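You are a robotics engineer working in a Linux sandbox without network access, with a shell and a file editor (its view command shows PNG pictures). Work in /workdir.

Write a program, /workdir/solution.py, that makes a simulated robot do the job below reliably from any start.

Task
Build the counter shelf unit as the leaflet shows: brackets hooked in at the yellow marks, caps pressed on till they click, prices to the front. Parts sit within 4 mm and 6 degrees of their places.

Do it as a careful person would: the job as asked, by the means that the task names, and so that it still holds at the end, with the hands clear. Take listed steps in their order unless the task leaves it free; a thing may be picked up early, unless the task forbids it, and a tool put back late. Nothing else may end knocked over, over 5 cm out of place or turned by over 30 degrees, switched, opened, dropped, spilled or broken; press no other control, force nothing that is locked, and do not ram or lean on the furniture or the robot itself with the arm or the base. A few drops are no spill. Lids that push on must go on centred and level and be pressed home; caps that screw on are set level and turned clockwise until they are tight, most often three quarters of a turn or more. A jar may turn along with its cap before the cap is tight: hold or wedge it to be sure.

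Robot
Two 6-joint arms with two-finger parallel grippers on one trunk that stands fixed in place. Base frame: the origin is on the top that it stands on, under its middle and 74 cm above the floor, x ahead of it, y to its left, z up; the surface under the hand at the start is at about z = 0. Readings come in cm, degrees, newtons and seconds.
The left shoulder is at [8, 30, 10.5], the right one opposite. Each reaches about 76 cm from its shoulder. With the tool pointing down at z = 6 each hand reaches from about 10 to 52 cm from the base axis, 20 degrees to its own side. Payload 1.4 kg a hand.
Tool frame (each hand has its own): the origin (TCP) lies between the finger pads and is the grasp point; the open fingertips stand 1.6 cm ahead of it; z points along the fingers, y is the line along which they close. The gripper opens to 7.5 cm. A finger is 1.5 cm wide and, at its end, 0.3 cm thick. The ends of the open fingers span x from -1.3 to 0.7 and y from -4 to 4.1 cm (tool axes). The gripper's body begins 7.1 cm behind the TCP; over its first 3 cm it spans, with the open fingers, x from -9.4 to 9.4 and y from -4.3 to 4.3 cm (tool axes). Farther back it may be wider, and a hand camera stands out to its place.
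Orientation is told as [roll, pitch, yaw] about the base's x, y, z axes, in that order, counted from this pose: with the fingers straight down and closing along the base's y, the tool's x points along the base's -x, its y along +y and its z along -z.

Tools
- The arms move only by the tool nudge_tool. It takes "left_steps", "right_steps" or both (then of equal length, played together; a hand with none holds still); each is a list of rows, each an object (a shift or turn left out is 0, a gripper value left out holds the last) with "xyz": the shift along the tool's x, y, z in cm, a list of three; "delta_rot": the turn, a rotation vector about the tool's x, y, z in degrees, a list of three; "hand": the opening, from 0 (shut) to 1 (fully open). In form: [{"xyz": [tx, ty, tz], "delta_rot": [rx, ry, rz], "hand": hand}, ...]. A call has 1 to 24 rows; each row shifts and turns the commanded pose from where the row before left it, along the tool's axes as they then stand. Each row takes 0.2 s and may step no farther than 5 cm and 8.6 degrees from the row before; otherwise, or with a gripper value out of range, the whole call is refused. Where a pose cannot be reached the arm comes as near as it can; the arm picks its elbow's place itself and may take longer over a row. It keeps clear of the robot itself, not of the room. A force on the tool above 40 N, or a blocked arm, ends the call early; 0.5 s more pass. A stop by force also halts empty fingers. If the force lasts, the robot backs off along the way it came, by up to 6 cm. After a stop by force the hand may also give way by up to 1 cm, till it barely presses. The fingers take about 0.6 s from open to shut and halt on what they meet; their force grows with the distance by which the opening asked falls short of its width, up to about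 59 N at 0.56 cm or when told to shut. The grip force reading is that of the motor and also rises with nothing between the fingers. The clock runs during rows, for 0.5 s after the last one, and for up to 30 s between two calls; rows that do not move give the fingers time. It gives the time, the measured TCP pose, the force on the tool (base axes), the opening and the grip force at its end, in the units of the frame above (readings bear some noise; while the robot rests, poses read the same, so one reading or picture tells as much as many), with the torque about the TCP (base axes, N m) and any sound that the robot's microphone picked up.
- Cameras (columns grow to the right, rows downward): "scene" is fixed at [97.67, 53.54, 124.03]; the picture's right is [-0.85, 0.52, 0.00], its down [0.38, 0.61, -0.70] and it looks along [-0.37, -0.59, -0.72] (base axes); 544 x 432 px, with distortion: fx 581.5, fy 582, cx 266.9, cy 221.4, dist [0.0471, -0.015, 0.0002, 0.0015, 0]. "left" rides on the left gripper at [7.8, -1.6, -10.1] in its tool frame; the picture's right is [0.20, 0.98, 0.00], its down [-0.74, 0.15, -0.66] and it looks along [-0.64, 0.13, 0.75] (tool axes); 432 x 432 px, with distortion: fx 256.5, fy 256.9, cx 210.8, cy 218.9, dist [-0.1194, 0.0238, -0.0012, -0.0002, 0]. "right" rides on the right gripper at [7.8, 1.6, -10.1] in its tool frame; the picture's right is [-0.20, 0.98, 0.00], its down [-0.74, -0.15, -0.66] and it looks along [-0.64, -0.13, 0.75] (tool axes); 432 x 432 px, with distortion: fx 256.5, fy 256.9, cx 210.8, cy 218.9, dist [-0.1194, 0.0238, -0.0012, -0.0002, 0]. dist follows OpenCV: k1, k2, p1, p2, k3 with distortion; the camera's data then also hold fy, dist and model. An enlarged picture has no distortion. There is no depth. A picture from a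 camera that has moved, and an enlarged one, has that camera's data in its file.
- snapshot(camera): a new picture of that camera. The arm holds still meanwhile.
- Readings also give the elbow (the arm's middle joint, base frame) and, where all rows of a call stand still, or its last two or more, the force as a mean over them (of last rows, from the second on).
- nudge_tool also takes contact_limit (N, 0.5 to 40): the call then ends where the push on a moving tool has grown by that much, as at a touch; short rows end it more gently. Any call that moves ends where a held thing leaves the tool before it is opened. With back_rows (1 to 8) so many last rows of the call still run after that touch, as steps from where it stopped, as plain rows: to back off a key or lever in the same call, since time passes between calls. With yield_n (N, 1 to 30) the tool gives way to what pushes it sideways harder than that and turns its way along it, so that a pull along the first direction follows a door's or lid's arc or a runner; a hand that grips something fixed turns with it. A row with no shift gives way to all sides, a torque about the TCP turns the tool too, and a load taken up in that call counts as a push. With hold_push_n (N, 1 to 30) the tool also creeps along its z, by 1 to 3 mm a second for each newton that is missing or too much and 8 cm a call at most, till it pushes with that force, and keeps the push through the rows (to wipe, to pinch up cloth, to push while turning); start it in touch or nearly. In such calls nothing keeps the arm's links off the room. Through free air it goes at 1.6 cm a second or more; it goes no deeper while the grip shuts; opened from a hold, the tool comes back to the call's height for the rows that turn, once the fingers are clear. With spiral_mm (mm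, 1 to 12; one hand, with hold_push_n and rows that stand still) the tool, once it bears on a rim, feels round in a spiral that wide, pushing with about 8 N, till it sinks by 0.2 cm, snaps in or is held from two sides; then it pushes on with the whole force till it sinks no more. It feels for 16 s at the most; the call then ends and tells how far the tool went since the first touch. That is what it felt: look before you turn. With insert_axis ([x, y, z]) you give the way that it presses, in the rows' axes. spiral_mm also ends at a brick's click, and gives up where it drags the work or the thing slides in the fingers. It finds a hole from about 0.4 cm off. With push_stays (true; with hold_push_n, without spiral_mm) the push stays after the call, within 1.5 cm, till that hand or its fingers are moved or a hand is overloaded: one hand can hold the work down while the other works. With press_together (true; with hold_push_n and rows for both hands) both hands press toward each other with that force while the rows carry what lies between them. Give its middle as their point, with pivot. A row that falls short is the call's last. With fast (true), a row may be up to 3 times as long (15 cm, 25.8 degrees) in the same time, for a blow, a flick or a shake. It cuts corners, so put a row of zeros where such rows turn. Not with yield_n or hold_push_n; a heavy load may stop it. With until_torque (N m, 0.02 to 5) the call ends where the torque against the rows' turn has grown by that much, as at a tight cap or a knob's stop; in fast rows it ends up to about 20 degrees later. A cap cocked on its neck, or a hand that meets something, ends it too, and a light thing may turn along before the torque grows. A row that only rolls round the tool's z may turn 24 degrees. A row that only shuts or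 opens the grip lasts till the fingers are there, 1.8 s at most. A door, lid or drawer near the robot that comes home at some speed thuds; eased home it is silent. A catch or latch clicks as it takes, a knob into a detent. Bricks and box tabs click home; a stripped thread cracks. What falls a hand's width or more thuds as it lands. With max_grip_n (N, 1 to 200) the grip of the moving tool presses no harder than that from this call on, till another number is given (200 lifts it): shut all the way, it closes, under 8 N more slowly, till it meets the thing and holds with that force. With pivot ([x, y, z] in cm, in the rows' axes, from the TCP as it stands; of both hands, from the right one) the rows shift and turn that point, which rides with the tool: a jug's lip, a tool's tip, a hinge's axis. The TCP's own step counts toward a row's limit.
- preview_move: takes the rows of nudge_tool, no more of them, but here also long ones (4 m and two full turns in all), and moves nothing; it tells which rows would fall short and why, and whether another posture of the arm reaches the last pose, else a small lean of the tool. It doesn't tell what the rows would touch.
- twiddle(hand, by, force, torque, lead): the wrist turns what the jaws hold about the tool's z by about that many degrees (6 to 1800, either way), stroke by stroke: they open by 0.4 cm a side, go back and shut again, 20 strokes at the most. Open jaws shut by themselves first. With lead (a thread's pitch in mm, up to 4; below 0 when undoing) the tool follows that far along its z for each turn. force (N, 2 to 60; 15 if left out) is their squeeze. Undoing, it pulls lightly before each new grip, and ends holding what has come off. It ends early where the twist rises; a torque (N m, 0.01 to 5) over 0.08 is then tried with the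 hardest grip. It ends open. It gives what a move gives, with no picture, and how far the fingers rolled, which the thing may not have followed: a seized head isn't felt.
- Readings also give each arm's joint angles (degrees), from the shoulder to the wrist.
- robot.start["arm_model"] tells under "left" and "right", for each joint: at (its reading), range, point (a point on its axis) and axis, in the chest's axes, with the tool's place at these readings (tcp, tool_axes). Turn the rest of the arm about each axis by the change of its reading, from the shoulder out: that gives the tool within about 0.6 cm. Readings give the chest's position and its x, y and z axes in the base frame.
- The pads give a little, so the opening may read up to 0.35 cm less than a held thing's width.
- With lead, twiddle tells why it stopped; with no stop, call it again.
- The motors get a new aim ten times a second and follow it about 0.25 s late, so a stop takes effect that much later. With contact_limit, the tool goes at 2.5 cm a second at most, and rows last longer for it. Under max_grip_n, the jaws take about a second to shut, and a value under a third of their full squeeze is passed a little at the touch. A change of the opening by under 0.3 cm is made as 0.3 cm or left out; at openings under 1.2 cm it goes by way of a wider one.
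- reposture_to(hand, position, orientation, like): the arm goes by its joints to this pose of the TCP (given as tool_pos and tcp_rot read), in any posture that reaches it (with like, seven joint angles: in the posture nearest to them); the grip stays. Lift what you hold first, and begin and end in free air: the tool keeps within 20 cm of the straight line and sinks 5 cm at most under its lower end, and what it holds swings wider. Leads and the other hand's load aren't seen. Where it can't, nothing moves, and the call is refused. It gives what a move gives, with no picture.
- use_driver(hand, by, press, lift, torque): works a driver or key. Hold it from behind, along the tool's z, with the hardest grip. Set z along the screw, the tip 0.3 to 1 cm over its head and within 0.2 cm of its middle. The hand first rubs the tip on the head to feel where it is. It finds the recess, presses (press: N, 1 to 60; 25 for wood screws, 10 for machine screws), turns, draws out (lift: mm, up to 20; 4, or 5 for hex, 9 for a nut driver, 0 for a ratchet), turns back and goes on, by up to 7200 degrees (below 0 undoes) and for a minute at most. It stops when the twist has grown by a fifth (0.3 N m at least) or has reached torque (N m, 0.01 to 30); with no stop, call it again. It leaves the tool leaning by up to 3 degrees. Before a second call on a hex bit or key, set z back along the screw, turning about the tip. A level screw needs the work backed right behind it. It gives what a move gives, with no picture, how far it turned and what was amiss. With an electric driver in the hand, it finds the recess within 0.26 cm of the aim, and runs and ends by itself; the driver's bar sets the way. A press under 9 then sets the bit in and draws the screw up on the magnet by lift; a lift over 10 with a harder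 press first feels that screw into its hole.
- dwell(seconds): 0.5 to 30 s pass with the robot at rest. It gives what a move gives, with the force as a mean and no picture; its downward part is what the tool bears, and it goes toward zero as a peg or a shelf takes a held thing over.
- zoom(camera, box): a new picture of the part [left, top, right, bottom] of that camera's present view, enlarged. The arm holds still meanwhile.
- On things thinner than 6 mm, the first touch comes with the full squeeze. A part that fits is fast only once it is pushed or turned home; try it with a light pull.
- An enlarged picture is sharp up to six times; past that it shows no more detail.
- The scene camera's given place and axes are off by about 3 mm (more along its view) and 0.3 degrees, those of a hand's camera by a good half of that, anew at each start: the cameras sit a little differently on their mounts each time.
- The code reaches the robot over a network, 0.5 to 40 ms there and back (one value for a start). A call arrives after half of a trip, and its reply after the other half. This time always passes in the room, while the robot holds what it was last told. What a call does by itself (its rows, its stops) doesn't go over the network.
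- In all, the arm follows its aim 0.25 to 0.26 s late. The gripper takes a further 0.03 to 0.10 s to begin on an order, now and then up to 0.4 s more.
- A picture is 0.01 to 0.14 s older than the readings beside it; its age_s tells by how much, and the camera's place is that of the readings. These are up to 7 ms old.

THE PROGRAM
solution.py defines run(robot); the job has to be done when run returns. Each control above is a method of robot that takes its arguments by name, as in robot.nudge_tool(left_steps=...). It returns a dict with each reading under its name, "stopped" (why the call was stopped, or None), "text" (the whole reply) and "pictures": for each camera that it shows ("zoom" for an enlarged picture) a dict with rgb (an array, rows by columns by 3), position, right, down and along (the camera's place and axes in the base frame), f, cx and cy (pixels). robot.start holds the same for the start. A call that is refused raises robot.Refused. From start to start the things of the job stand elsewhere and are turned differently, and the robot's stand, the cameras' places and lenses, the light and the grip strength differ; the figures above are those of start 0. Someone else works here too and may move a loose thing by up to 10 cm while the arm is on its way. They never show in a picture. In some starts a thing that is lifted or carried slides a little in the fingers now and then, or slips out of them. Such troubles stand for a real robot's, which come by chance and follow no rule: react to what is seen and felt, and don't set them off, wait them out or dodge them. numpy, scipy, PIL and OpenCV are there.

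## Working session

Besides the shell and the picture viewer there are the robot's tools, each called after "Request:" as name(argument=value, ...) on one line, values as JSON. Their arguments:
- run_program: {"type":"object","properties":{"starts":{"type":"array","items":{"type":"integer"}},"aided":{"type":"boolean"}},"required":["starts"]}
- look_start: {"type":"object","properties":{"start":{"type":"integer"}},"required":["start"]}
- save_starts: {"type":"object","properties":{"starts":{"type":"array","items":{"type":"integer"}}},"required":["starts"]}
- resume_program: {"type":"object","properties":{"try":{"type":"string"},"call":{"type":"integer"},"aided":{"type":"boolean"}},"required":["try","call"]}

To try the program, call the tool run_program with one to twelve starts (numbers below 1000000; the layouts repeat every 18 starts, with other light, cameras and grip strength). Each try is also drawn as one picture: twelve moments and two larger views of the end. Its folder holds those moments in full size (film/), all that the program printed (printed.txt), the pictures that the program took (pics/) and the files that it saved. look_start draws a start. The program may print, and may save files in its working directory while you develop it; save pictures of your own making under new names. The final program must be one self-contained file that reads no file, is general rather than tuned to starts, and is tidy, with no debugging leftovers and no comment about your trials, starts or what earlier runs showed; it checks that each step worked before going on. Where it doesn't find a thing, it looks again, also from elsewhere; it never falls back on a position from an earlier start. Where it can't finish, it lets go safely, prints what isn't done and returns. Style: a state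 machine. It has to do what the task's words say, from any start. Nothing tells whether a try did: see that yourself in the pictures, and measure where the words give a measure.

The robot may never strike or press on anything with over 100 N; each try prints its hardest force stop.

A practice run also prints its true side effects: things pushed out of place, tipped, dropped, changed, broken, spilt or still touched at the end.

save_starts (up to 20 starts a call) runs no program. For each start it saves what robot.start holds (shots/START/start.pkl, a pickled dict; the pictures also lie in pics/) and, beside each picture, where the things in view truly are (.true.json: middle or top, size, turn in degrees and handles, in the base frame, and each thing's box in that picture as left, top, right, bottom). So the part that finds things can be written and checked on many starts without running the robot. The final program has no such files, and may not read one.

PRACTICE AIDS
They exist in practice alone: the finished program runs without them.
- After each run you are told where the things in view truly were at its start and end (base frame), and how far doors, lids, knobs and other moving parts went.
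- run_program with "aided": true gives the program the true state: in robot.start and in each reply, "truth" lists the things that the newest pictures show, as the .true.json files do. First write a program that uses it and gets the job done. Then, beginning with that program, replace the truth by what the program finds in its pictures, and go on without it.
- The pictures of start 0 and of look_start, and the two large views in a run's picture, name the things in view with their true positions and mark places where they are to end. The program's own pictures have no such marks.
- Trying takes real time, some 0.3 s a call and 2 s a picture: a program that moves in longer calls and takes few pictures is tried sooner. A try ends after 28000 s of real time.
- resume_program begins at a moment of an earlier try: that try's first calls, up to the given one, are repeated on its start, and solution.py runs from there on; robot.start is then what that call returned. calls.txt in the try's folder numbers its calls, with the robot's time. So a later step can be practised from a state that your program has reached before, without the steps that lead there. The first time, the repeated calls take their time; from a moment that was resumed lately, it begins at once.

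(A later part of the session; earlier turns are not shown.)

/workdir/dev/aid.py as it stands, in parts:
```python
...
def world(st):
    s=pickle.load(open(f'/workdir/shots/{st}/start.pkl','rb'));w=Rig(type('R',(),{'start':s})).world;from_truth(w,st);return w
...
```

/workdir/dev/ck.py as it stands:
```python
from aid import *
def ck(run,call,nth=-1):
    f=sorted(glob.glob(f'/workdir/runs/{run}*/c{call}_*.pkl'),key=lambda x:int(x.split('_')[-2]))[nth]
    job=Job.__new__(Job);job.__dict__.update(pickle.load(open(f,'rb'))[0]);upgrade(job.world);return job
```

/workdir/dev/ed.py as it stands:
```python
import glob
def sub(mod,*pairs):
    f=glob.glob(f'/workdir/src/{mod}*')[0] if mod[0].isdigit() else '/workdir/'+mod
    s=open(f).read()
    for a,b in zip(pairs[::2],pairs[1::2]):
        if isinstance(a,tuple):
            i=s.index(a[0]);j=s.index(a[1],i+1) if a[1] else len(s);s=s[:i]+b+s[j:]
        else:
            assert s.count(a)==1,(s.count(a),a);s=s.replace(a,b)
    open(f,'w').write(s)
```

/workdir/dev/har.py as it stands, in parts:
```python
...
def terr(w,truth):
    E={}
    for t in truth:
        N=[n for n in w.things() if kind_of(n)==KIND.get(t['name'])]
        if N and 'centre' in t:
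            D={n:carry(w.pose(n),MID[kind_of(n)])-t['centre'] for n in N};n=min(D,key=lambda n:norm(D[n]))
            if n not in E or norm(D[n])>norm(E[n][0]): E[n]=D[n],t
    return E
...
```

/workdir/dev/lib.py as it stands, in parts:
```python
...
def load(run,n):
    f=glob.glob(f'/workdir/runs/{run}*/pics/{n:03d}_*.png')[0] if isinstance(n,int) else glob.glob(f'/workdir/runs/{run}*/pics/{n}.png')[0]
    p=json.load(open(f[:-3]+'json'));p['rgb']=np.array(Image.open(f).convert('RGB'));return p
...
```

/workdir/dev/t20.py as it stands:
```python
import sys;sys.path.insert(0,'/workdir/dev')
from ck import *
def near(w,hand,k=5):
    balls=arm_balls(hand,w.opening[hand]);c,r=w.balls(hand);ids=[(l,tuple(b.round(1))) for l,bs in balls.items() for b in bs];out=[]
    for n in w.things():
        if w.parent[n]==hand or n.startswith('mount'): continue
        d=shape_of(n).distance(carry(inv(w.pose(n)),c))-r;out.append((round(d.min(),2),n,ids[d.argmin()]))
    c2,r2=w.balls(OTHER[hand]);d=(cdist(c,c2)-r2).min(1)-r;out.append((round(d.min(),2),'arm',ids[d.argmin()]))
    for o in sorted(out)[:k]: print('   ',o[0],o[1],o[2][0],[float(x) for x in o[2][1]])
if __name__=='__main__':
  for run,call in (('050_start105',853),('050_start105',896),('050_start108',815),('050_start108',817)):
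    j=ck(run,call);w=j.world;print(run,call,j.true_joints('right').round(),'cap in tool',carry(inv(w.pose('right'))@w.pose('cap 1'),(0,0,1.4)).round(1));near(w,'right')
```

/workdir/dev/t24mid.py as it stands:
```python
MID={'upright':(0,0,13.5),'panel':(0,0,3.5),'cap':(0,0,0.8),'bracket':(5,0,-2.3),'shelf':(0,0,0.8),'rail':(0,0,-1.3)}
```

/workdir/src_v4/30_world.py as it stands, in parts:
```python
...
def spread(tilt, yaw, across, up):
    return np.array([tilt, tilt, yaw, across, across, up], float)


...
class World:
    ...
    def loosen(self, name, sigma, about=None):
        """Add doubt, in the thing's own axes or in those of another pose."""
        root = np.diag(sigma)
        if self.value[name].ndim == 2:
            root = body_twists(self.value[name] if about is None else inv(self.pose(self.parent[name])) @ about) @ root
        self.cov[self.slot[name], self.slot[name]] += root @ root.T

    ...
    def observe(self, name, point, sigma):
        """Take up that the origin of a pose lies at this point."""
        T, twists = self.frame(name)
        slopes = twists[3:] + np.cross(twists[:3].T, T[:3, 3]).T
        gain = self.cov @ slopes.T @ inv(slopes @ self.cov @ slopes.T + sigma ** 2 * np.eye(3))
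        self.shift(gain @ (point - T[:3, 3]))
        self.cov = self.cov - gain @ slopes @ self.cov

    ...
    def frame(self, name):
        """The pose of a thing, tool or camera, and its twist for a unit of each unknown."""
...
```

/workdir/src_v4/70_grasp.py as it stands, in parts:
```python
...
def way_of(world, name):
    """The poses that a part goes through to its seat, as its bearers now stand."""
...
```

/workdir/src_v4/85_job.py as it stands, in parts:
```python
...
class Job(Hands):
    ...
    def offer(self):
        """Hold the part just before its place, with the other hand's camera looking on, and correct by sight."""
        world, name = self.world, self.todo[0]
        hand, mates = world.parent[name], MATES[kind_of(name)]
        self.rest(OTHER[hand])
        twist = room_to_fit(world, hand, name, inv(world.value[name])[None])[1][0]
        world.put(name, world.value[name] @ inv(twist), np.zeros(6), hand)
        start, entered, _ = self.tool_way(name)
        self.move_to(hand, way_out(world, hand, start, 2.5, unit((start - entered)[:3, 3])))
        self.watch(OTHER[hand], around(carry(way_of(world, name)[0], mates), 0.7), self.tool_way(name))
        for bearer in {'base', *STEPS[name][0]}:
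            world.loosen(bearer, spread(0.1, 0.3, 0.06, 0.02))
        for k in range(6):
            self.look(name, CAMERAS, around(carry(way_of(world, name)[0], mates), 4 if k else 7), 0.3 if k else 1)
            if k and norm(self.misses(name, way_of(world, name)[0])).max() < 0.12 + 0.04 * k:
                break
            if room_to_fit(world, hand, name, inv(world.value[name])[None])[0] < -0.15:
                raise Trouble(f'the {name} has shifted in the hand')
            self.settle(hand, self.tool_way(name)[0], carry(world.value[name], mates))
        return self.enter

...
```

```bash
cd /workdir; cat dev/rec.py; cat > dev/t38.py <<'E'
from t20 import *
for f in sorted(glob.glob('runs/056_start117/l0[678]*.pkl')):
    d=pickle.load(open(f,'rb'));w=d['w']
    if d['name']!='bracket 2' or d['n']<650: continue
    T=[t for x in d['truth'] if x for t in x];E=terr(w,T)
    print(d['n'],d['state'],*[(n[0],E[n][0].round(2).tolist(),E[n][1]['centre'],E[n][1].get('tilt')) for n in('bracket 2','upright 2') if n in E])
E
python dev/t38.py; ./v 056_start117 689 746
```

```text
from t22 import *
from t24mid import MID
MID['base']=(0,0,2.55)
_P={}
def pics(run):
    if run not in _P:
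        calls=[int(l.split()[0]) for l in open(f'/workdir/runs/{run}/calls.txt') if l.split()[-1] in('zoom','snapshot')]
        fs=sorted((f for f in glob.glob(f'/workdir/runs/{run}/pics/*.png') if '/000_' not in f),key=lambda f:int(f.split('/')[-1].split('_')[0]))
        assert len(calls)==len(fs),(len(calls),len(fs));_P[run]=dict(zip(calls,fs))
    return _P[run]
def view(run,call,cam):
    f=pics(run)[call];p=json.load(open(f[:-3]+'json'));p['rgb']=np.array(Image.open(f).convert('RGB'));v=View(cam+' camera',p);v.given=campose(p);return v
def looks(run):
    for f in sorted(glob.glob(f'/workdir/runs/{run}/l[0-9]*.pkl')):
        d=pickle.load(open(f,'rb'));d['w'].cov=d['w'].cov.astype(float);upgrade(d['w']);yield d
def to_truth(w,truth):
    for root in [n for n in kit(w) if w.parent[n] is None]:
        A,B,Y=[],[],[]
        for n in [root]+w.riders(root):
            T=[t for t in truth if KIND.get(t['name'])==kind_of(n)]
            if T:
                p=carry(w.pose(n),MID[kind_of(n)]);t=min(T,key=lambda t:norm(t['centre']-p))
                if norm(t['centre']-p)<1.7: A.append(p[0]+1j*p[1]);B.append(t['centre'][0]+1j*t['centre'][1]);Y.append((t['yaw']-yaw_of(w.pose(n))+45)%90-45)
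        if not A: w.value.pop(root) if not w.riders(root) else None;continue
        A,B=np.array(A),np.array(B);a=np.angle(((B-B.mean())*(A-A.mean()).conj()).sum()+30*np.exp(1j*np.radians(Y[0])))
        w.value[root]=at(B.mean().real,B.mean().imag)@turn(2,np.degrees(a))@at(-A.mean().real,-A.mean().imag)@w.value[root]Traceback (most recent call last):
  File "/workdir/dev/t38.py", line 5, in <module>
    T=[t for x in d['truth'] if x for t in x];E=terr(w,T)
                                                ^^^^
NameError: name 'terr' is not defined
```

View /workdir/tmp/a.png

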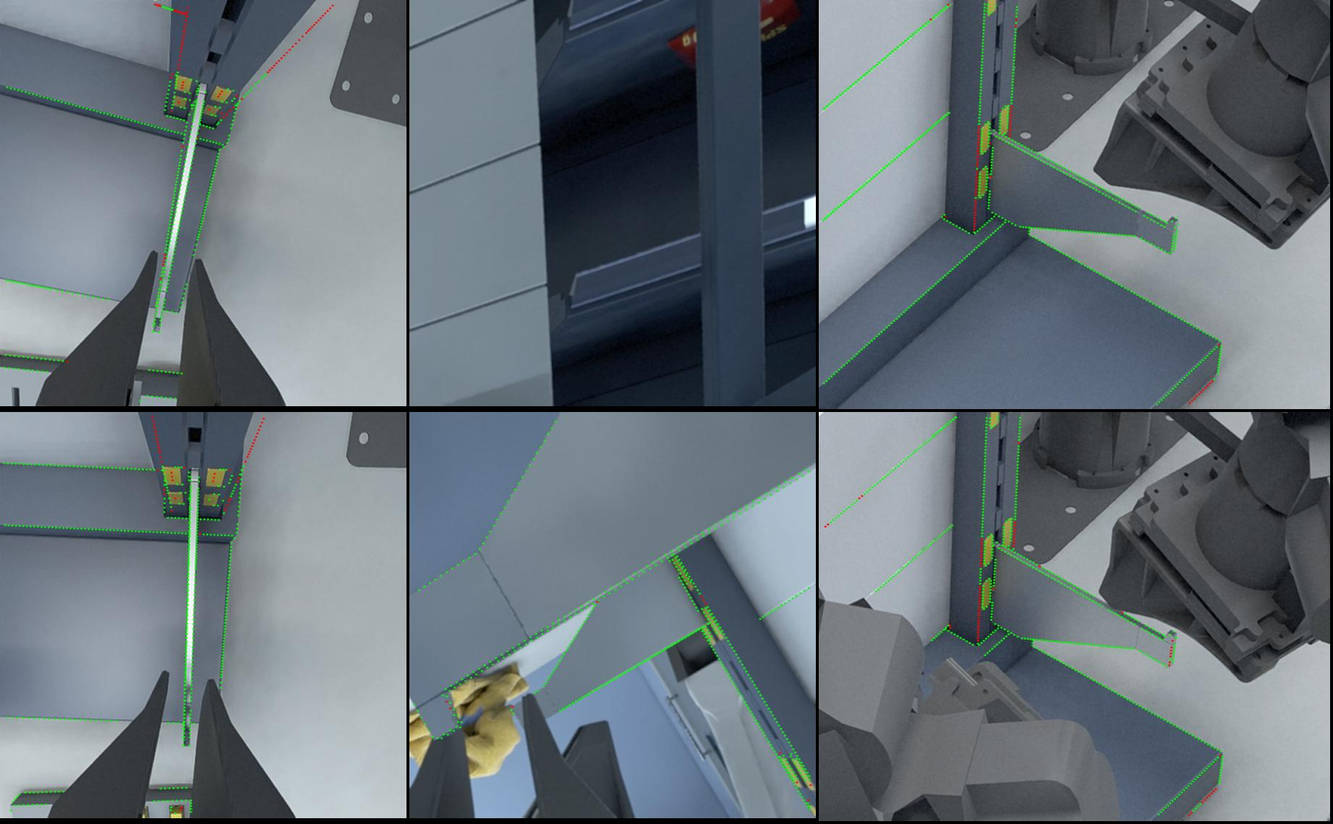

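```bash
cd /workdir; cat > /tmp/e.py <<'E'
import sys;sys.path.insert(0,'/workdir/dev')
from ed import *
sub('30','''"""Take up that the origin of a pose lies at this point."""
        T, twists = self.frame(name)
''','''"""Take up that the origin of a pose lies at this point, as its bearer now stands."""
        T, twists = self.frame(name)
        twists -= self.frame(self.parent.get(name))[1]
''')
sub('85','''        for bearer in {'base', *STEPS[name][0]}:
            world.loosen(bearer, spread(0.1, 0.3, 0.06, 0.02))
''','''        world.loosen('base', spread(0, 0.3, 0.06, 0))
        for bearer in STEPS.keys() & STEPS[name][0]:
            world.loosen(bearer, spread(0.15, 0.4, 0.06, 0.02))
            world.observe(bearer, way_of(world, bearer)[-1][:3, 3], 0.25 if bearer.startswith('shelf') else 0.08)
''')
E
python /tmp/e.py; grep -B4 "left the tool" runs/0[345]*/log.txt | grep -E "reach |left the" | grep -v "gl " | cut -c1-150; grep -l "END \[\]" runs/*/log.txt | wc -l; grep -h "thud" -B3 runs/05*/log.txt | grep -E "^==|thud" | cut -c1-60 | head -20
```

```text
runs/050_start100/log.txt-  reach right panel 1 [  0.   -6.    5.7   0.  270.   40. ] [34. 34. 77. 40. 29. 37.]
runs/050_start100/log.txt:  ! 492 stopped in row 9 (right hand): the held thing left the tool; the commanded pose is now the measured one []
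runs/050_start100/log.txt:pick: the right arm stopped: stopped in row 9 (right hand): the held thing left the tool; the commanded pose is now the meas
runs/050_start102/log.txt:  ! 456 stopped in row 13 (right hand): the held thing left the tool; the commanded pose is now the measured one []
runs/050_start102/log.txt:pick: the right arm stopped: stopped in row 13 (right hand): the held thing left the tool; the commanded pose is now the mea
runs/050_start111/log.txt-  reach right panel 1 [  0.   -6.    5.7   0.  270.   40. ] [ 21.  16. 106.  19.  12.  14.]
runs/050_start111/log.txt:  ! 383 stopped in row 22 (right hand): the held thing left the tool; the commanded pose is now the measured one []
runs/050_start111/log.txt:pick: the right arm stopped: stopped in row 22 (right hand): the held thing left the tool; the commanded pose is now the mea
runs/056_start119/log.txt:  ! 605 stopped in row 7 (right hand): the held thing left the tool; the commanded pose is now the measured one []
runs/056_start119/log.txt:pick: the right arm stopped: stopped in row 7 (right hand): the held thing left the tool; the commanded pose is now the meas
9
  ! 335 None ['heard: thud']
== 383 recover ['panel 1'] t597 cpu77
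  ! 384 None ['heard: thud, thud, thud, thud']
== 412 release ['panel 2'] t665 cpu93
  ! 414 None ['heard: thud']
```

Request:
run_program(starts=[128,129,131,133,134,135,138,140,141,142,143,144], aided=true)

```text
start 128: the program ran to its end; ended at 1898 s after 1253 calls; force stops 0; side effects: none; picture: runs/057_start128/film.png
truly, at the start (base frame, cm): shelf unit base middle [27.8, -26.5, 2.6], turned 90.0 degrees; slotted upright middle [38.5, 8.2, 13.9], turned 90.0 degrees; slotted upright middle [28.5, 8.2, 13.9], turned 90.0 degrees; back panel middle [36.5, -8.9, 3.9], turned 180.0 degrees; back panel middle [36.5, -5.6, 3.9], turned 180.0 degrees; back panel middle [36.5, -2.3, 3.9], turned 180.0 degrees; shelf bracket middle [45.9, -38.2, 3.5], turned 90.0 degrees; shelf bracket middle [45.9, -34.0, 3.5], turned 90.0 degrees; small shelf middle [35.7, -61.7, 2.3], turned -180.0 degrees; price rail middle [36.5, 1.0, 1.7], turned -180.0 degrees; shelf bracket middle [45.9, -29.8, 3.5], turned 90.0 degrees; shelf bracket middle [45.9, -25.6, 3.5], turned 90.0 degrees; small shelf middle [35.7, -49.3, 2.3], turned -180.0 degrees; price rail middle [36.5, 4.2, 1.7], turned -180.0 degrees; post cap middle [47.9, -20.0, 1.3], turned 90.0 degrees; post cap middle [43.9, -15.5, 1.3], turned 90.0 degrees
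truly, at the end (base frame, cm): shelf unit base middle [18.2, -0.4, 2.6], turned 90.0 degrees; slotted upright middle [12.0, -11.4, 14.1], turned 90.0 degrees; slotted upright middle [12.2, 10.6, 14.1], turned 90.0 degrees; back panel middle [11.5, -0.4, 22.6], turned -90.0 degrees; back panel middle [11.4, -0.4, 15.6], turned -90.0 degrees; back panel middle [11.2, -0.4, 8.6], turned -90.0 degrees; shelf bracket middle [18.6, 10.6, 20.5], turned 90.0 degrees; shelf bracket middle [18.5, -11.4, 20.5], turned 90.0 degrees; small shelf middle [18.7, -0.5, 23.6], turned 90.0 degrees; price rail middle [23.9, -0.5, 12.9], turned 90.0 degrees; shelf bracket middle [18.5, 10.6, 8.5], turned 90.0 degrees; shelf bracket middle [18.3, -11.4, 8.5], turned 90.0 degrees; small shelf middle [18.8, -0.5, 11.6], turned 90.0 degrees; price rail middle [49.3, 4.3, 1.7], turned -179.0 degrees; post cap middle [12.3, 10.6, 27.4], turned -104.0 degrees; post cap middle [12.2, -11.4, 27.4], turned 78.0 degrees

start 129: the program ran to its end; ended at 976 s after 602 calls; force stops 0; side effects: none; picture: runs/057_start129/film.png
truly, at the start (base frame, cm): shelf unit base middle [22.8, -41.5, 2.6], turned 90.0 degrees; slotted upright middle [33.5, -6.8, 13.9], turned 90.0 degrees; slotted upright middle [23.5, -6.8, 13.9], turned 90.0 degrees; back panel middle [31.5, -23.9, 3.9], turned 180.0 degrees; back panel middle [31.5, -20.6, 3.9], turned 180.0 degrees; back panel middle [31.5, -17.3, 3.9], turned 180.0 degrees; shelf bracket middle [40.9, -53.2, 3.5], turned 90.0 degrees; shelf bracket middle [40.9, -49.0, 3.5], turned 90.0 degrees; small shelf middle [31.5, -76.7, 2.3], turned 180.0 degrees; price rail middle [31.5, -14.0, 1.7], turned -180.0 degrees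; shelf bracket middle [40.9, -44.8, 3.5], turned 90.0 degrees; shelf bracket middle [40.9, -40.6, 3.5], turned 90.0 degrees; small shelf middle [31.5, -64.3, 2.3], turned -180.0 degrees; price rail middle [31.5, -10.8, 1.7], turned -180.0 degrees; post cap middle [34.8, -35.4, 1.3], turned -147.0 degrees; post cap middle [40.7, -29.4, 1.3], turned 137.0 degrees
truly, at the end (base frame, cm): shelf unit base middle [13.5, -0.6, 2.6], turned 88.0 degrees; slotted upright middle [7.7, 10.6, 14.1], turned 88.0 degrees; slotted upright middle [6.9, -11.4, 14.1], turned 88.0 degrees; back panel middle [47.9, -22.9, 3.9], turned -174.0 degrees; back panel middle [25.8, -25.0, 3.5], turned -76.0 degrees; back panel middle [6.6, -0.5, 8.6], turned -92.0 degrees; shelf bracket middle [40.9, -53.2, 3.5], turned 90.0 degrees; shelf bracket middle [40.9, -49.0, 3.5], turned 90.0 degrees; small shelf middle [31.5, -76.7, 2.3], turned 180.0 degrees; price rail middle [47.0, -13.0, 1.7], turned -174.0 degrees; shelf bracket middle [40.9, -44.8, 3.5], turned 90.0 degrees; shelf bracket middle [40.9, -40.6, 3.5], turned 90.0 degrees; small shelf middle [31.5, -64.3, 2.3], turned -180.0 degrees; price rail middle [46.6, -9.9, 1.7], turned -174.0 degrees; post cap middle [34.8, -35.4, 1.3], turned -147.0 degrees; post cap middle [40.7, -29.4, 1.3], turned 137.0 degrees

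start 131: the program ran to its end; ended at 1836 s after 1269 calls; force stops 0; side effects: none; picture: runs/057_start131/film.png
truly, at the start (base frame, cm): shelf unit base middle [22.8, -41.5, 2.6], turned 90.0 degrees; slotted upright middle [32.9, -6.6, 13.9], turned 90.0 degrees; slotted upright middle [22.9, -6.5, 13.9], turned 90.0 degrees; back panel middle [30.8, -23.6, 3.9], turned 180.0 degrees; back panel middle [30.8, -20.3, 3.9], turned 180.0 degrees; back panel middle [30.8, -17.0, 3.9], turned 180.0 degrees; shelf bracket middle [41.2, -52.7, 3.5], turned 87.0 degrees; shelf bracket middle [41.4, -48.6, 3.5], turned 87.0 degrees; small shelf middle [31.5, -76.7, 2.3], turned 180.0 degrees; price rail middle [30.8, -13.7, 1.7], turned 180.0 degrees; shelf bracket middle [41.6, -44.4, 3.5], turned 87.0 degrees; shelf bracket middle [41.9, -40.2, 3.5], turned 87.0 degrees; small shelf middle [31.5, -64.3, 2.3], turned -180.0 degrees; price rail middle [30.8, -10.5, 1.7], turned 180.0 degrees; post cap middle [44.8, -35.7, 1.3], turned -141.0 degrees; post cap middle [40.4, -30.0, 1.3], turned 87.0 degrees
truly, at the end (base frame, cm): shelf unit base middle [13.5, 0.0, 2.6], turned 88.0 degrees; slotted upright middle [7.7, 11.1, 14.1], turned 88.0 degrees; slotted upright middle [7.2, -10.9, 14.1], turned 88.0 degrees; back panel middle [6.7, 0.2, 22.6], turned -92.0 degrees; back panel middle [6.6, 0.2, 15.6], turned -92.0 degrees; back panel middle [6.6, 0.1, 8.6], turned -91.0 degrees; shelf bracket middle [14.2, 10.9, 20.5], turned 88.0 degrees; shelf bracket middle [13.6, -11.1, 20.5], turned 88.0 degrees; small shelf middle [14.1, -0.2, 11.6], turned 89.0 degrees; price rail middle [19.1, -0.4, 12.9], turned 88.0 degrees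; shelf bracket middle [14.0, 10.9, 8.5], turned 89.0 degrees; shelf bracket middle [13.5, -11.1, 8.5], turned 88.0 degrees; small shelf middle [14.1, -0.1, 23.6], turned 89.0 degrees; price rail middle [19.1, -0.2, 24.9], turned 89.0 degrees; post cap middle [7.9, 11.1, 27.4], turned 50.0 degrees; post cap middle [7.3, -10.9, 27.4], turned 112.0 degrees

start 133: the program ran to its end; ended at 1984 s after 1350 calls; force stops 0; side effects: none; picture: runs/057_start133/film.png
truly, at the start (base frame, cm): shelf unit base middle [27.8, -31.5, 2.6], turned 90.0 degrees; slotted upright middle [36.1, 3.4, 13.9], turned 92.0 degrees; slotted upright middle [26.1, 3.1, 13.9], turned 92.0 degrees; back panel middle [34.5, -13.8, 3.9], turned -178.0 degrees; back panel middle [34.5, -10.5, 3.9], turned -178.0 degrees; back panel middle [34.4, -7.2, 3.9], turned -178.0 degrees; shelf bracket middle [45.0, -43.2, 3.5], turned 87.0 degrees; shelf bracket middle [45.2, -39.0, 3.5], turned 87.0 degrees; small shelf middle [36.5, -66.7, 2.3], turned 180.0 degrees; price rail middle [34.3, -3.9, 1.7], turned -178.0 degrees; shelf bracket middle [45.4, -34.8, 3.5], turned 87.0 degrees; shelf bracket middle [45.6, -30.6, 3.5], turned 87.0 degrees; small shelf middle [36.5, -54.3, 2.3], turned -180.0 degrees; price rail middle [34.2, -0.7, 1.7], turned -178.0 degrees; post cap middle [47.8, -25.1, 1.3], turned 87.0 degrees; post cap middle [44.0, -20.4, 1.3], turned 87.0 degrees
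truly, at the end (base frame, cm): shelf unit base middle [15.2, -2.1, 2.6], turned 91.0 degrees; slotted upright middle [9.3, -13.2, 14.1], turned 91.0 degrees; slotted upright middle [8.9, 8.8, 14.1], turned 91.0 degrees; back panel middle [8.4, -2.3, 22.6], turned -89.0 degrees; back panel middle [8.3, -2.3, 15.6], turned -89.0 degrees; back panel middle [8.2, -2.2, 8.6], turned -89.0 degrees; shelf bracket middle [15.6, -13.1, 8.5], turned 91.0 degrees; shelf bracket middle [15.7, -13.1, 20.5], turned 91.0 degrees; small shelf middle [15.9, -2.2, 23.6], turned 91.0 degrees; price rail middle [20.8, -2.1, 12.9], turned 91.0 degrees; shelf bracket middle [15.3, 8.8, 20.5], turned 91.0 degrees; shelf bracket middle [15.2, 8.9, 8.5], turned 91.0 degrees; small shelf middle [15.8, -2.1, 11.6], turned 91.0 degrees; price rail middle [21.0, -2.2, 24.9], turned 91.0 degrees; post cap middle [9.1, 8.8, 27.4], turned -94.0 degrees; post cap middle [9.4, -13.2, 27.4], turned 46.0 degrees

start 134: the program ran to its end; ended at 1732 s after 1192 calls; force stops 0; side effects: none; picture: runs/057_start134/film.png
truly, at the start (base frame, cm): shelf unit base middle [22.8, -36.5, 2.6], turned 90.0 degrees; slotted upright middle [31.5, -2.4, 13.9], turned 89.0 degrees; slotted upright middle [21.5, -2.1, 13.9], turned 89.0 degrees; back panel middle [29.1, -19.4, 3.9], turned 179.0 degrees; back panel middle [29.1, -16.1, 3.9], turned 179.0 degrees; back panel middle [29.2, -12.8, 3.9], turned 179.0 degrees; shelf bracket middle [40.9, -48.2, 3.5], turned 90.0 degrees; shelf bracket middle [40.9, -44.0, 3.5], turned 90.0 degrees; small shelf middle [31.3, -71.7, 2.3], turned 180.0 degrees; price rail middle [29.3, -9.5, 1.7], turned 179.0 degrees; shelf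 bracket middle [40.9, -39.8, 3.5], turned 90.0 degrees; shelf bracket middle [40.9, -35.6, 3.5], turned 90.0 degrees; small shelf middle [31.4, -59.3, 2.3], turned 180.0 degrees; price rail middle [29.4, -6.3, 1.7], turned 179.0 degrees; post cap middle [34.4, -31.1, 1.3], turned -73.0 degrees; post cap middle [38.9, -25.5, 1.3], turned 90.0 degrees
truly, at the end (base frame, cm): shelf unit base middle [14.2, -0.3, 2.6], turned 90.0 degrees; slotted upright middle [8.1, -11.3, 14.1], turned 90.0 degrees; slotted upright middle [8.2, 10.7, 14.1], turned 90.0 degrees; back panel middle [7.5, -0.3, 22.6], turned -90.0 degrees; back panel middle [7.4, -0.3, 15.6], turned -90.0 degrees; back panel middle [7.3, -0.3, 8.6], turned -90.0 degrees; shelf bracket middle [14.6, 10.6, 20.5], turned 89.0 degrees; shelf bracket middle [14.5, -11.5, 20.5], turned 89.0 degrees; small shelf middle [14.9, -0.3, 11.6], turned 90.0 degrees; price rail middle [19.9, -0.3, 12.9], turned 89.0 degrees; shelf bracket middle [14.5, 10.6, 8.5], turned 90.0 degrees; shelf bracket middle [14.4, -11.3, 8.5], turned 90.0 degrees; small shelf middle [14.9, -0.3, 23.6], turned 90.0 degrees; price rail middle [20.0, -0.3, 24.9], turned 90.0 degrees; post cap middle [8.2, -11.3, 27.4], turned 68.0 degrees; post cap middle [8.3, 10.7, 27.4], turned -92.0 degrees

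start 135: the program ran to its end; ended at 1691 s after 1141 calls; force stops 0; side effects: none; picture: runs/057_start135/film.png
truly, at the start (base frame, cm): shelf unit base middle [27.8, -21.5, 2.6], turned 90.0 degrees; slotted upright middle [38.5, 13.2, 13.9], turned 90.0 degrees; slotted upright middle [28.5, 13.2, 13.9], turned 90.0 degrees; back panel middle [36.5, -3.9, 3.9], turned 180.0 degrees; back panel middle [36.5, -0.6, 3.9], turned 180.0 degrees; back panel middle [36.5, 2.7, 3.9], turned 180.0 degrees; shelf bracket middle [45.9, -33.2, 3.5], turned 90.0 degrees; shelf bracket middle [45.9, -29.0, 3.5], turned 90.0 degrees; small shelf middle [36.5, -56.7, 2.3], turned 180.0 degrees; price rail middle [36.5, 6.0, 1.7], turned -180.0 degrees; shelf bracket middle [45.9, -24.8, 3.5], turned 90.0 degrees; shelf bracket middle [45.9, -20.6, 3.5], turned 90.0 degrees; small shelf middle [36.5, -44.3, 2.3], turned -180.0 degrees; price rail middle [36.5, 9.2, 1.7], turned -180.0 degrees; post cap middle [41.4, -15.5, 1.3], turned -101.0 degrees; post cap middle [43.9, -10.5, 1.3], turned 90.0 degrees
truly, at the end (base frame, cm): shelf unit base middle [17.9, -0.7, 2.6], turned 89.0 degrees; slotted upright middle [11.6, -11.6, 14.1], turned 89.0 degrees; slotted upright middle [12.1, 10.4, 14.1], turned 89.0 degrees; back panel middle [11.1, -0.6, 22.6], turned 89.0 degrees; back panel middle [11.1, -0.6, 15.6], turned -91.0 degrees; back panel middle [11.0, -0.5, 8.6], turned 89.0 degrees; shelf bracket middle [18.5, 10.3, 20.5], turned 89.0 degrees; shelf bracket middle [18.4, 10.3, 8.5], turned 89.0 degrees; small shelf middle [18.7, -0.9, 23.6], turned 89.0 degrees; price rail middle [23.6, -0.8, 12.9], turned 89.0 degrees;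 shelf bracket middle [18.0, -11.8, 20.5], turned 89.0 degrees; shelf bracket middle [17.9, -11.7, 8.5], turned 89.0 degrees; small shelf middle [18.6, -0.8, 11.6], turned 89.0 degrees; price rail middle [23.6, -1.0, 24.9], turned 89.0 degrees; post cap middle [11.7, -11.6, 27.4], turned -117.0 degrees; post cap middle [12.3, 10.4, 27.4], turned 126.0 degrees

start 138: the program ran to its end; ended at 1765 s after 1246 calls; force stops 0; side effects: su shelf0 on the floor; picture: runs/057_start138/film.png
truly, at the start (base frame, cm): shelf unit base middle [22.8, -36.5, 2.6], turned 90.0 degrees; slotted upright middle [33.5, -1.8, 13.9], turned 90.0 degrees; slotted upright middle [23.5, -1.8, 13.9], turned 90.0 degrees; back panel middle [31.5, -18.9, 3.9], turned 180.0 degrees; back panel middle [31.5, -15.6, 3.9], turned 180.0 degrees; back panel middle [31.5, -12.3, 3.9], turned 180.0 degrees; shelf bracket middle [40.9, -48.2, 3.5], turned 90.0 degrees; shelf bracket middle [40.9, -44.0, 3.5], turned 90.0 degrees; small shelf middle [31.5, -71.7, 2.3], turned 180.0 degrees; price rail middle [31.5, -9.0, 1.7], turned -180.0 degrees; shelf bracket middle [40.9, -39.8, 3.5], turned 90.0 degrees; shelf bracket middle [40.9, -35.6, 3.5], turned 90.0 degrees; small shelf middle [31.5, -59.3, 2.3], turned -180.0 degrees; post cap middle [42.9, -30.0, 1.3], turned 90.0 degrees; post cap middle [38.9, -25.5, 1.3], turned 90.0 degrees; bracket holder middle [40.9, -36.5, 2.5], turned 90.0 degrees
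truly, at the end (base frame, cm): shelf unit base middle [13.8, 0.0, 2.6], turned 89.0 degrees; slotted upright middle [7.5, -10.9, 14.1], turned 89.0 degrees; slotted upright middle [7.9, 11.1, 14.1], turned 89.0 degrees; back panel middle [7.0, 0.1, 22.6], turned -91.0 degrees; back panel middle [6.9, 0.1, 15.6], turned -91.0 degrees; back panel middle [6.8, 0.1, 8.6], turned -91.0 degrees; shelf bracket middle [14.3, 10.9, 20.5], turned 88.0 degrees; shelf bracket middle [13.9, -11.1, 20.5], turned 89.0 degrees; small shelf middle [76.2, 19.2, -72.3], turned 14.0 degrees; price rail middle [19.4, -0.2, 12.9], turned 89.0 degrees; shelf bracket middle [14.2, 10.9, 8.5], turned 89.0 degrees; shelf bracket middle [13.8, -11.1, 8.5], turned 89.0 degrees; small shelf middle [14.3, -0.1, 11.6], turned 89.0 degrees; price rail middle [46.6, -5.3, 1.7], turned -177.0 degrees; post cap middle [7.6, -10.9, 27.4], turned 126.0 degrees; yellow t-shirt middle [29.2, 35.6, 3.2], its own corners (two of the hem, then the upper outer ends) [[37.1, 36.0, 0.1], [29.9, 35.2, 0.1], [24.3, 45.4, 0.1], [34.7, 27.9, 0.1]], the middle of its top edge [20.8, 37.9, 0.5], 20% lying open

start 140: the program ran to its end; ended at 1669 s after 1145 calls; force stops 0; side effects: none; picture: runs/057_start140/film.png
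truly, at the start (base frame, cm): shelf unit base middle [27.8, -21.5, 2.6], turned 90.0 degrees; slotted upright middle [38.5, 13.2, 13.9], turned 90.0 degrees; slotted upright middle [28.5, 13.2, 13.9], turned 90.0 degrees; back panel middle [36.5, -3.9, 3.9], turned 180.0 degrees; back panel middle [36.5, -0.6, 3.9], turned 180.0 degrees; back panel middle [36.5, 2.7, 3.9], turned 180.0 degrees; shelf bracket middle [45.9, -33.2, 3.5], turned 90.0 degrees; shelf bracket middle [45.9, -29.0, 3.5], turned 90.0 degrees; small shelf middle [36.5, -56.7, 2.3], turned 180.0 degrees; price rail middle [36.5, 6.0, 1.7], turned -180.0 degrees; shelf bracket middle [45.9, -24.8, 3.5], turned 90.0 degrees; shelf bracket middle [45.9, -20.6, 3.5], turned 90.0 degrees; small shelf middle [36.5, -44.3, 2.3], turned -180.0 degrees; price rail middle [36.5, 9.2, 1.7], turned -180.0 degrees; post cap middle [47.9, -15.0, 1.3], turned 90.0 degrees; post cap middle [43.5, -12.2, 1.3], turned -95.0 degrees
truly, at the end (base frame, cm): shelf unit base middle [17.9, -1.0, 2.6], turned 88.0 degrees; slotted upright middle [11.4, -11.8, 14.1], turned 88.0 degrees; slotted upright middle [12.3, 10.2, 14.1], turned 88.0 degrees; back panel middle [11.0, -0.8, 8.6], turned -92.0 degrees; back panel middle [11.1, -0.7, 15.6], turned 88.0 degrees; back panel middle [11.2, -0.7, 22.6], turned 88.0 degrees; shelf bracket middle [18.7, 9.9, 20.5], turned 87.0 degrees; shelf bracket middle [18.6, 10.0, 8.5], turned 88.0 degrees; small shelf middle [18.7, -1.1, 23.6], turned 87.0 degrees; price rail middle [23.5, -1.4, 12.9], turned 87.0 degrees; shelf bracket middle [17.8, -12.1, 20.5], turned 87.0 degrees; shelf bracket middle [17.7, -12.0, 8.5], turned 88.0 degrees; small shelf middle [18.5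, -1.1, 11.6], turned 87.0 degrees; price rail middle [23.7, -1.3, 24.9], turned 87.0 degrees; post cap middle [12.5, 10.2, 27.4], turned 29.0 degrees; post cap middle [11.6, -11.8, 27.4], turned 170.0 degrees

start 141: the program ran to its end; ended at 1705 s after 1143 calls; force stops 0; side effects: none; picture: runs/057_start141/film.png
truly, at the start (base frame, cm): shelf unit base middle [27.8, -26.5, 2.6], turned 90.0 degrees; slotted upright middle [38.5, 8.2, 13.9], turned 90.0 degrees; slotted upright middle [28.5, 8.2, 13.9], turned 90.0 degrees; back panel middle [36.5, -8.9, 3.9], turned 180.0 degrees; back panel middle [36.5, -5.6, 3.9], turned 180.0 degrees; back panel middle [36.5, -2.3, 3.9], turned 180.0 degrees; shelf bracket middle [45.9, -38.2, 3.5], turned 90.0 degrees; shelf bracket middle [45.9, -34.0, 3.5], turned 90.0 degrees; small shelf middle [36.5, -61.7, 2.3], turned 180.0 degrees; price rail middle [36.5, 1.0, 1.7], turned -180.0 degrees; shelf bracket middle [45.9, -29.8, 3.5], turned 90.0 degrees; shelf bracket middle [45.9, -25.6, 3.5], turned 90.0 degrees; small shelf middle [36.5, -49.3, 2.3], turned -180.0 degrees; price rail middle [36.5, 4.2, 1.7], turned -180.0 degrees; post cap middle [43.9, -21.1, 1.3], turned 61.0 degrees; post cap middle [43.9, -15.5, 1.3], turned 90.0 degrees
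truly, at the end (base frame, cm): shelf unit base middle [18.3, -0.8, 2.6], turned 92.0 degrees; slotted upright middle [12.5, -11.9, 14.1], turned 92.0 degrees; slotted upright middle [11.9, 10.0, 14.1], turned 92.0 degrees; back panel middle [11.5, -1.0, 22.6], turned 92.0 degrees; back panel middle [11.4, -0.9, 15.6], turned -88.0 degrees; back panel middle [11.3, -0.9, 8.6], turned 92.0 degrees; shelf bracket middle [18.3, 10.2, 20.5], turned 92.0 degrees; shelf bracket middle [19.0, -11.7, 20.5], turned 92.0 degrees; small shelf middle [19.0, -0.7, 23.6], turned 92.0 degrees; price rail middle [24.0, -0.8, 12.9], turned 92.0 degrees; shelf bracket middle [18.2, 10.2, 8.5], turned 92.0 degrees; shelf bracket middle [18.8, -11.7, 8.5], turned 92.0 degrees; small shelf middle [18.9, -0.8, 11.6], turned 92.0 degrees; price rail middle [24.0, -0.5, 24.9], turned 92.0 degrees; post cap middle [12.7, -11.9, 27.4], turned 30.0 degrees; post cap middle [12.0, 10.0, 27.4], turned 64.0 degrees

start 142: the program ran to its end; ended at 1854 s after 1448 calls; force stops 0; side effects: none; picture: runs/057_start142/film.png
truly, at the start (base frame, cm): shelf unit base middle [26.5, -31.3, 2.6], turned 89.0 degrees; slotted upright middle [38.5, 3.2, 13.9], turned 90.0 degrees; slotted upright middle [28.5, 3.2, 13.9], turned 90.0 degrees; back panel middle [36.5, -13.9, 3.9], turned 180.0 degrees; back panel middle [36.5, -10.6, 3.9], turned 180.0 degrees; back panel middle [36.5, -7.3, 3.9], turned 180.0 degrees; shelf bracket middle [45.2, -43.3, 3.5], turned 91.0 degrees; shelf bracket middle [45.1, -39.1, 3.5], turned 91.0 degrees; small shelf middle [36.5, -66.7, 2.3], turned 180.0 degrees; price rail middle [36.5, -4.0, 1.7], turned -180.0 degrees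; shelf bracket middle [45.1, -34.9, 3.5], turned 91.0 degrees; shelf bracket middle [45.0, -30.7, 3.5], turned 91.0 degrees; small shelf middle [36.5, -54.3, 2.3], turned -180.0 degrees; price rail middle [36.5, -0.8, 1.7], turned -180.0 degrees; post cap middle [46.9, -25.1, 1.3], turned 91.0 degrees; post cap middle [42.8, -20.6, 1.3], turned 91.0 degrees
truly, at the end (base frame, cm): shelf unit base middle [17.6, -1.0, 2.6], turned 89.0 degrees; slotted upright middle [11.3, -11.9, 14.1], turned 89.0 degrees; slotted upright middle [11.7, 10.1, 14.1], turned 89.0 degrees; back panel middle [10.8, -0.9, 22.6], turned -91.0 degrees; back panel middle [10.7, -0.9, 15.6], turned -91.0 degrees; back panel middle [10.6, -0.8, 8.6], turned -91.0 degrees; shelf bracket middle [18.1, 10.0, 20.5], turned 89.0 degrees; shelf bracket middle [17.7, -12.0, 20.5], turned 89.0 degrees; small shelf middle [18.2, -1.0, 23.6], turned 89.0 degrees; price rail middle [23.1, -1.2, 12.9], turned 89.0 degrees; shelf bracket middle [18.0, 10.0, 8.5], turned 89.0 degrees; shelf bracket middle [17.6, -12.0, 8.5], turned 89.0 degrees; small shelf middle [18.0, -1.0, 11.6], turned 89.0 degrees; price rail middle [46.8, -0.6, 1.7], turned -177.0 degrees; post cap middle [11.8, 10.1, 27.4], turned -95.0 degrees; post cap middle [11.4, -11.9, 27.4], turned 123.0 degrees

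start 143: the program ran to its end; ended at 1619 s after 1127 calls; force stops 0; side effects: none; picture: runs/057_start143/film.png
truly, at the start (base frame, cm): shelf unit base middle [27.8, -36.5, 2.6], turned 90.0 degrees; slotted upright middle [40.0, -2.3, 13.9], turned 90.0 degrees; slotted upright middle [30.0, -2.3, 13.9], turned 90.0 degrees; back panel middle [38.0, -19.4, 3.9], turned 180.0 degrees; back panel middle [38.0, -16.1, 3.9], turned 180.0 degrees; back panel middle [38.0, -12.8, 3.9], turned 180.0 degrees; shelf bracket middle [45.9, -48.2, 3.5], turned 90.0 degrees; shelf bracket middle [45.9, -44.0, 3.5], turned 90.0 degrees; small shelf middle [36.5, -71.7, 2.3], turned 180.0 degrees; price rail middle [38.0, -9.5, 1.7], turned 180.0 degrees; shelf bracket middle [45.9, -39.8, 3.5], turned 90.0 degrees; shelf bracket middle [45.9, -35.6, 3.5], turned 90.0 degrees; small shelf middle [36.5, -59.3, 2.3], turned -180.0 degrees; price rail middle [38.0, -6.3, 1.7], turned 180.0 degrees; post cap middle [39.9, -30.6, 1.3], turned -20.0 degrees; post cap middle [45.0, -26.2, 1.3], turned -68.0 degrees
truly, at the end (base frame, cm): shelf unit base middle [18.8, -1.2, 2.6], turned 89.0 degrees; slotted upright middle [12.5, -12.1, 14.1], turned 89.0 degrees; slotted upright middle [13.0, 9.9, 14.1], turned 89.0 degrees; back panel middle [12.0, -1.0, 22.6], turned -91.0 degrees; back panel middle [11.9, -1.0, 15.6], turned -91.0 degrees; back panel middle [11.9, -1.0, 8.6], turned -91.0 degrees; shelf bracket middle [19.4, 9.8, 20.5], turned 89.0 degrees; shelf bracket middle [19.3, 9.8, 8.5], turned 89.0 degrees; small shelf middle [19.5, -1.2, 23.6], turned 89.0 degrees; price rail middle [24.4, -1.5, 12.9], turned 89.0 degrees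; shelf bracket middle [18.9, -12.3, 20.5], turned 88.0 degrees; shelf bracket middle [18.8, -12.4, 8.5], turned 88.0 degrees; small shelf middle [19.5, -1.4, 11.6], turned 89.0 degrees; price rail middle [24.6, -1.3, 24.9], turned 89.0 degrees; post cap middle [13.1, 9.9, 27.4], turned 158.0 degrees; post cap middle [12.6, -12.1, 27.4], turned -43.0 degrees

start 144: the program ran to its end; ended at 2061 s after 1445 calls; force stops 0; side effects: none; picture: runs/057_start144/film.png
truly, at the start (base frame, cm): shelf unit base middle [32.8, -36.5, 2.6], turned 90.0 degrees; slotted upright middle [43.5, -1.8, 13.9], turned 90.0 degrees; slotted upright middle [33.5, -1.8, 13.9], turned 90.0 degrees; back panel middle [41.5, -18.9, 3.9], turned 180.0 degrees; back panel middle [41.5, -15.6, 3.9], turned 180.0 degrees; back panel middle [41.5, -12.3, 3.9], turned 180.0 degrees; shelf bracket middle [50.9, -48.2, 3.5], turned 90.0 degrees; shelf bracket middle [50.9, -44.0, 3.5], turned 90.0 degrees; small shelf middle [41.5, -71.7, 2.3], turned 180.0 degrees; price rail middle [41.5, -9.0, 1.7], turned -180.0 degrees; shelf bracket middle [50.9, -39.8, 3.5], turned 90.0 degrees; shelf bracket middle [50.9, -35.6, 3.5], turned 90.0 degrees; small shelf middle [41.5, -59.3, 2.3], turned -180.0 degrees; price rail middle [41.5, -5.8, 1.7], turned -180.0 degrees; post cap middle [52.5, -31.6, 1.3], turned 1.0 degrees; post cap middle [47.6, -26.4, 1.3], turned -16.0 degrees
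truly, at the end (base frame, cm): shelf unit base middle [18.7, -0.8, 2.6], turned 88.0 degrees; slotted upright middle [12.1, -11.5, 14.1], turned 88.0 degrees; slotted upright middle [13.0, 10.4, 14.1], turned 88.0 degrees; back panel middle [11.9, -0.6, 22.6], turned -92.0 degrees; back panel middle [11.8, -0.5, 15.6], turned -92.0 degrees; back panel middle [11.7, -0.6, 8.6], turned -92.0 degrees; shelf bracket middle [19.4, 10.1, 20.5], turned 87.0 degrees; shelf bracket middle [19.3, 10.2, 8.5], turned 88.0 degrees; small shelf middle [19.2, -0.9, 11.6], turned 88.0 degrees; price rail middle [24.2, -1.3, 12.9], turned 87.0 degrees; shelf bracket middle [18.6, -11.8, 20.5], turned 87.0 degrees; shelf bracket middle [18.4, -11.8, 8.5], turned 88.0 degrees; small shelf middle [19.2, -1.0, 23.6], turned 88.0 degrees; price rail middle [24.2, -1.1, 24.9], turned 88.0 degrees; post cap middle [13.1, 10.4, 27.4], turned 150.0 degrees; post cap middle [12.3, -11.6, 27.4], turned 3.0 degrees
```

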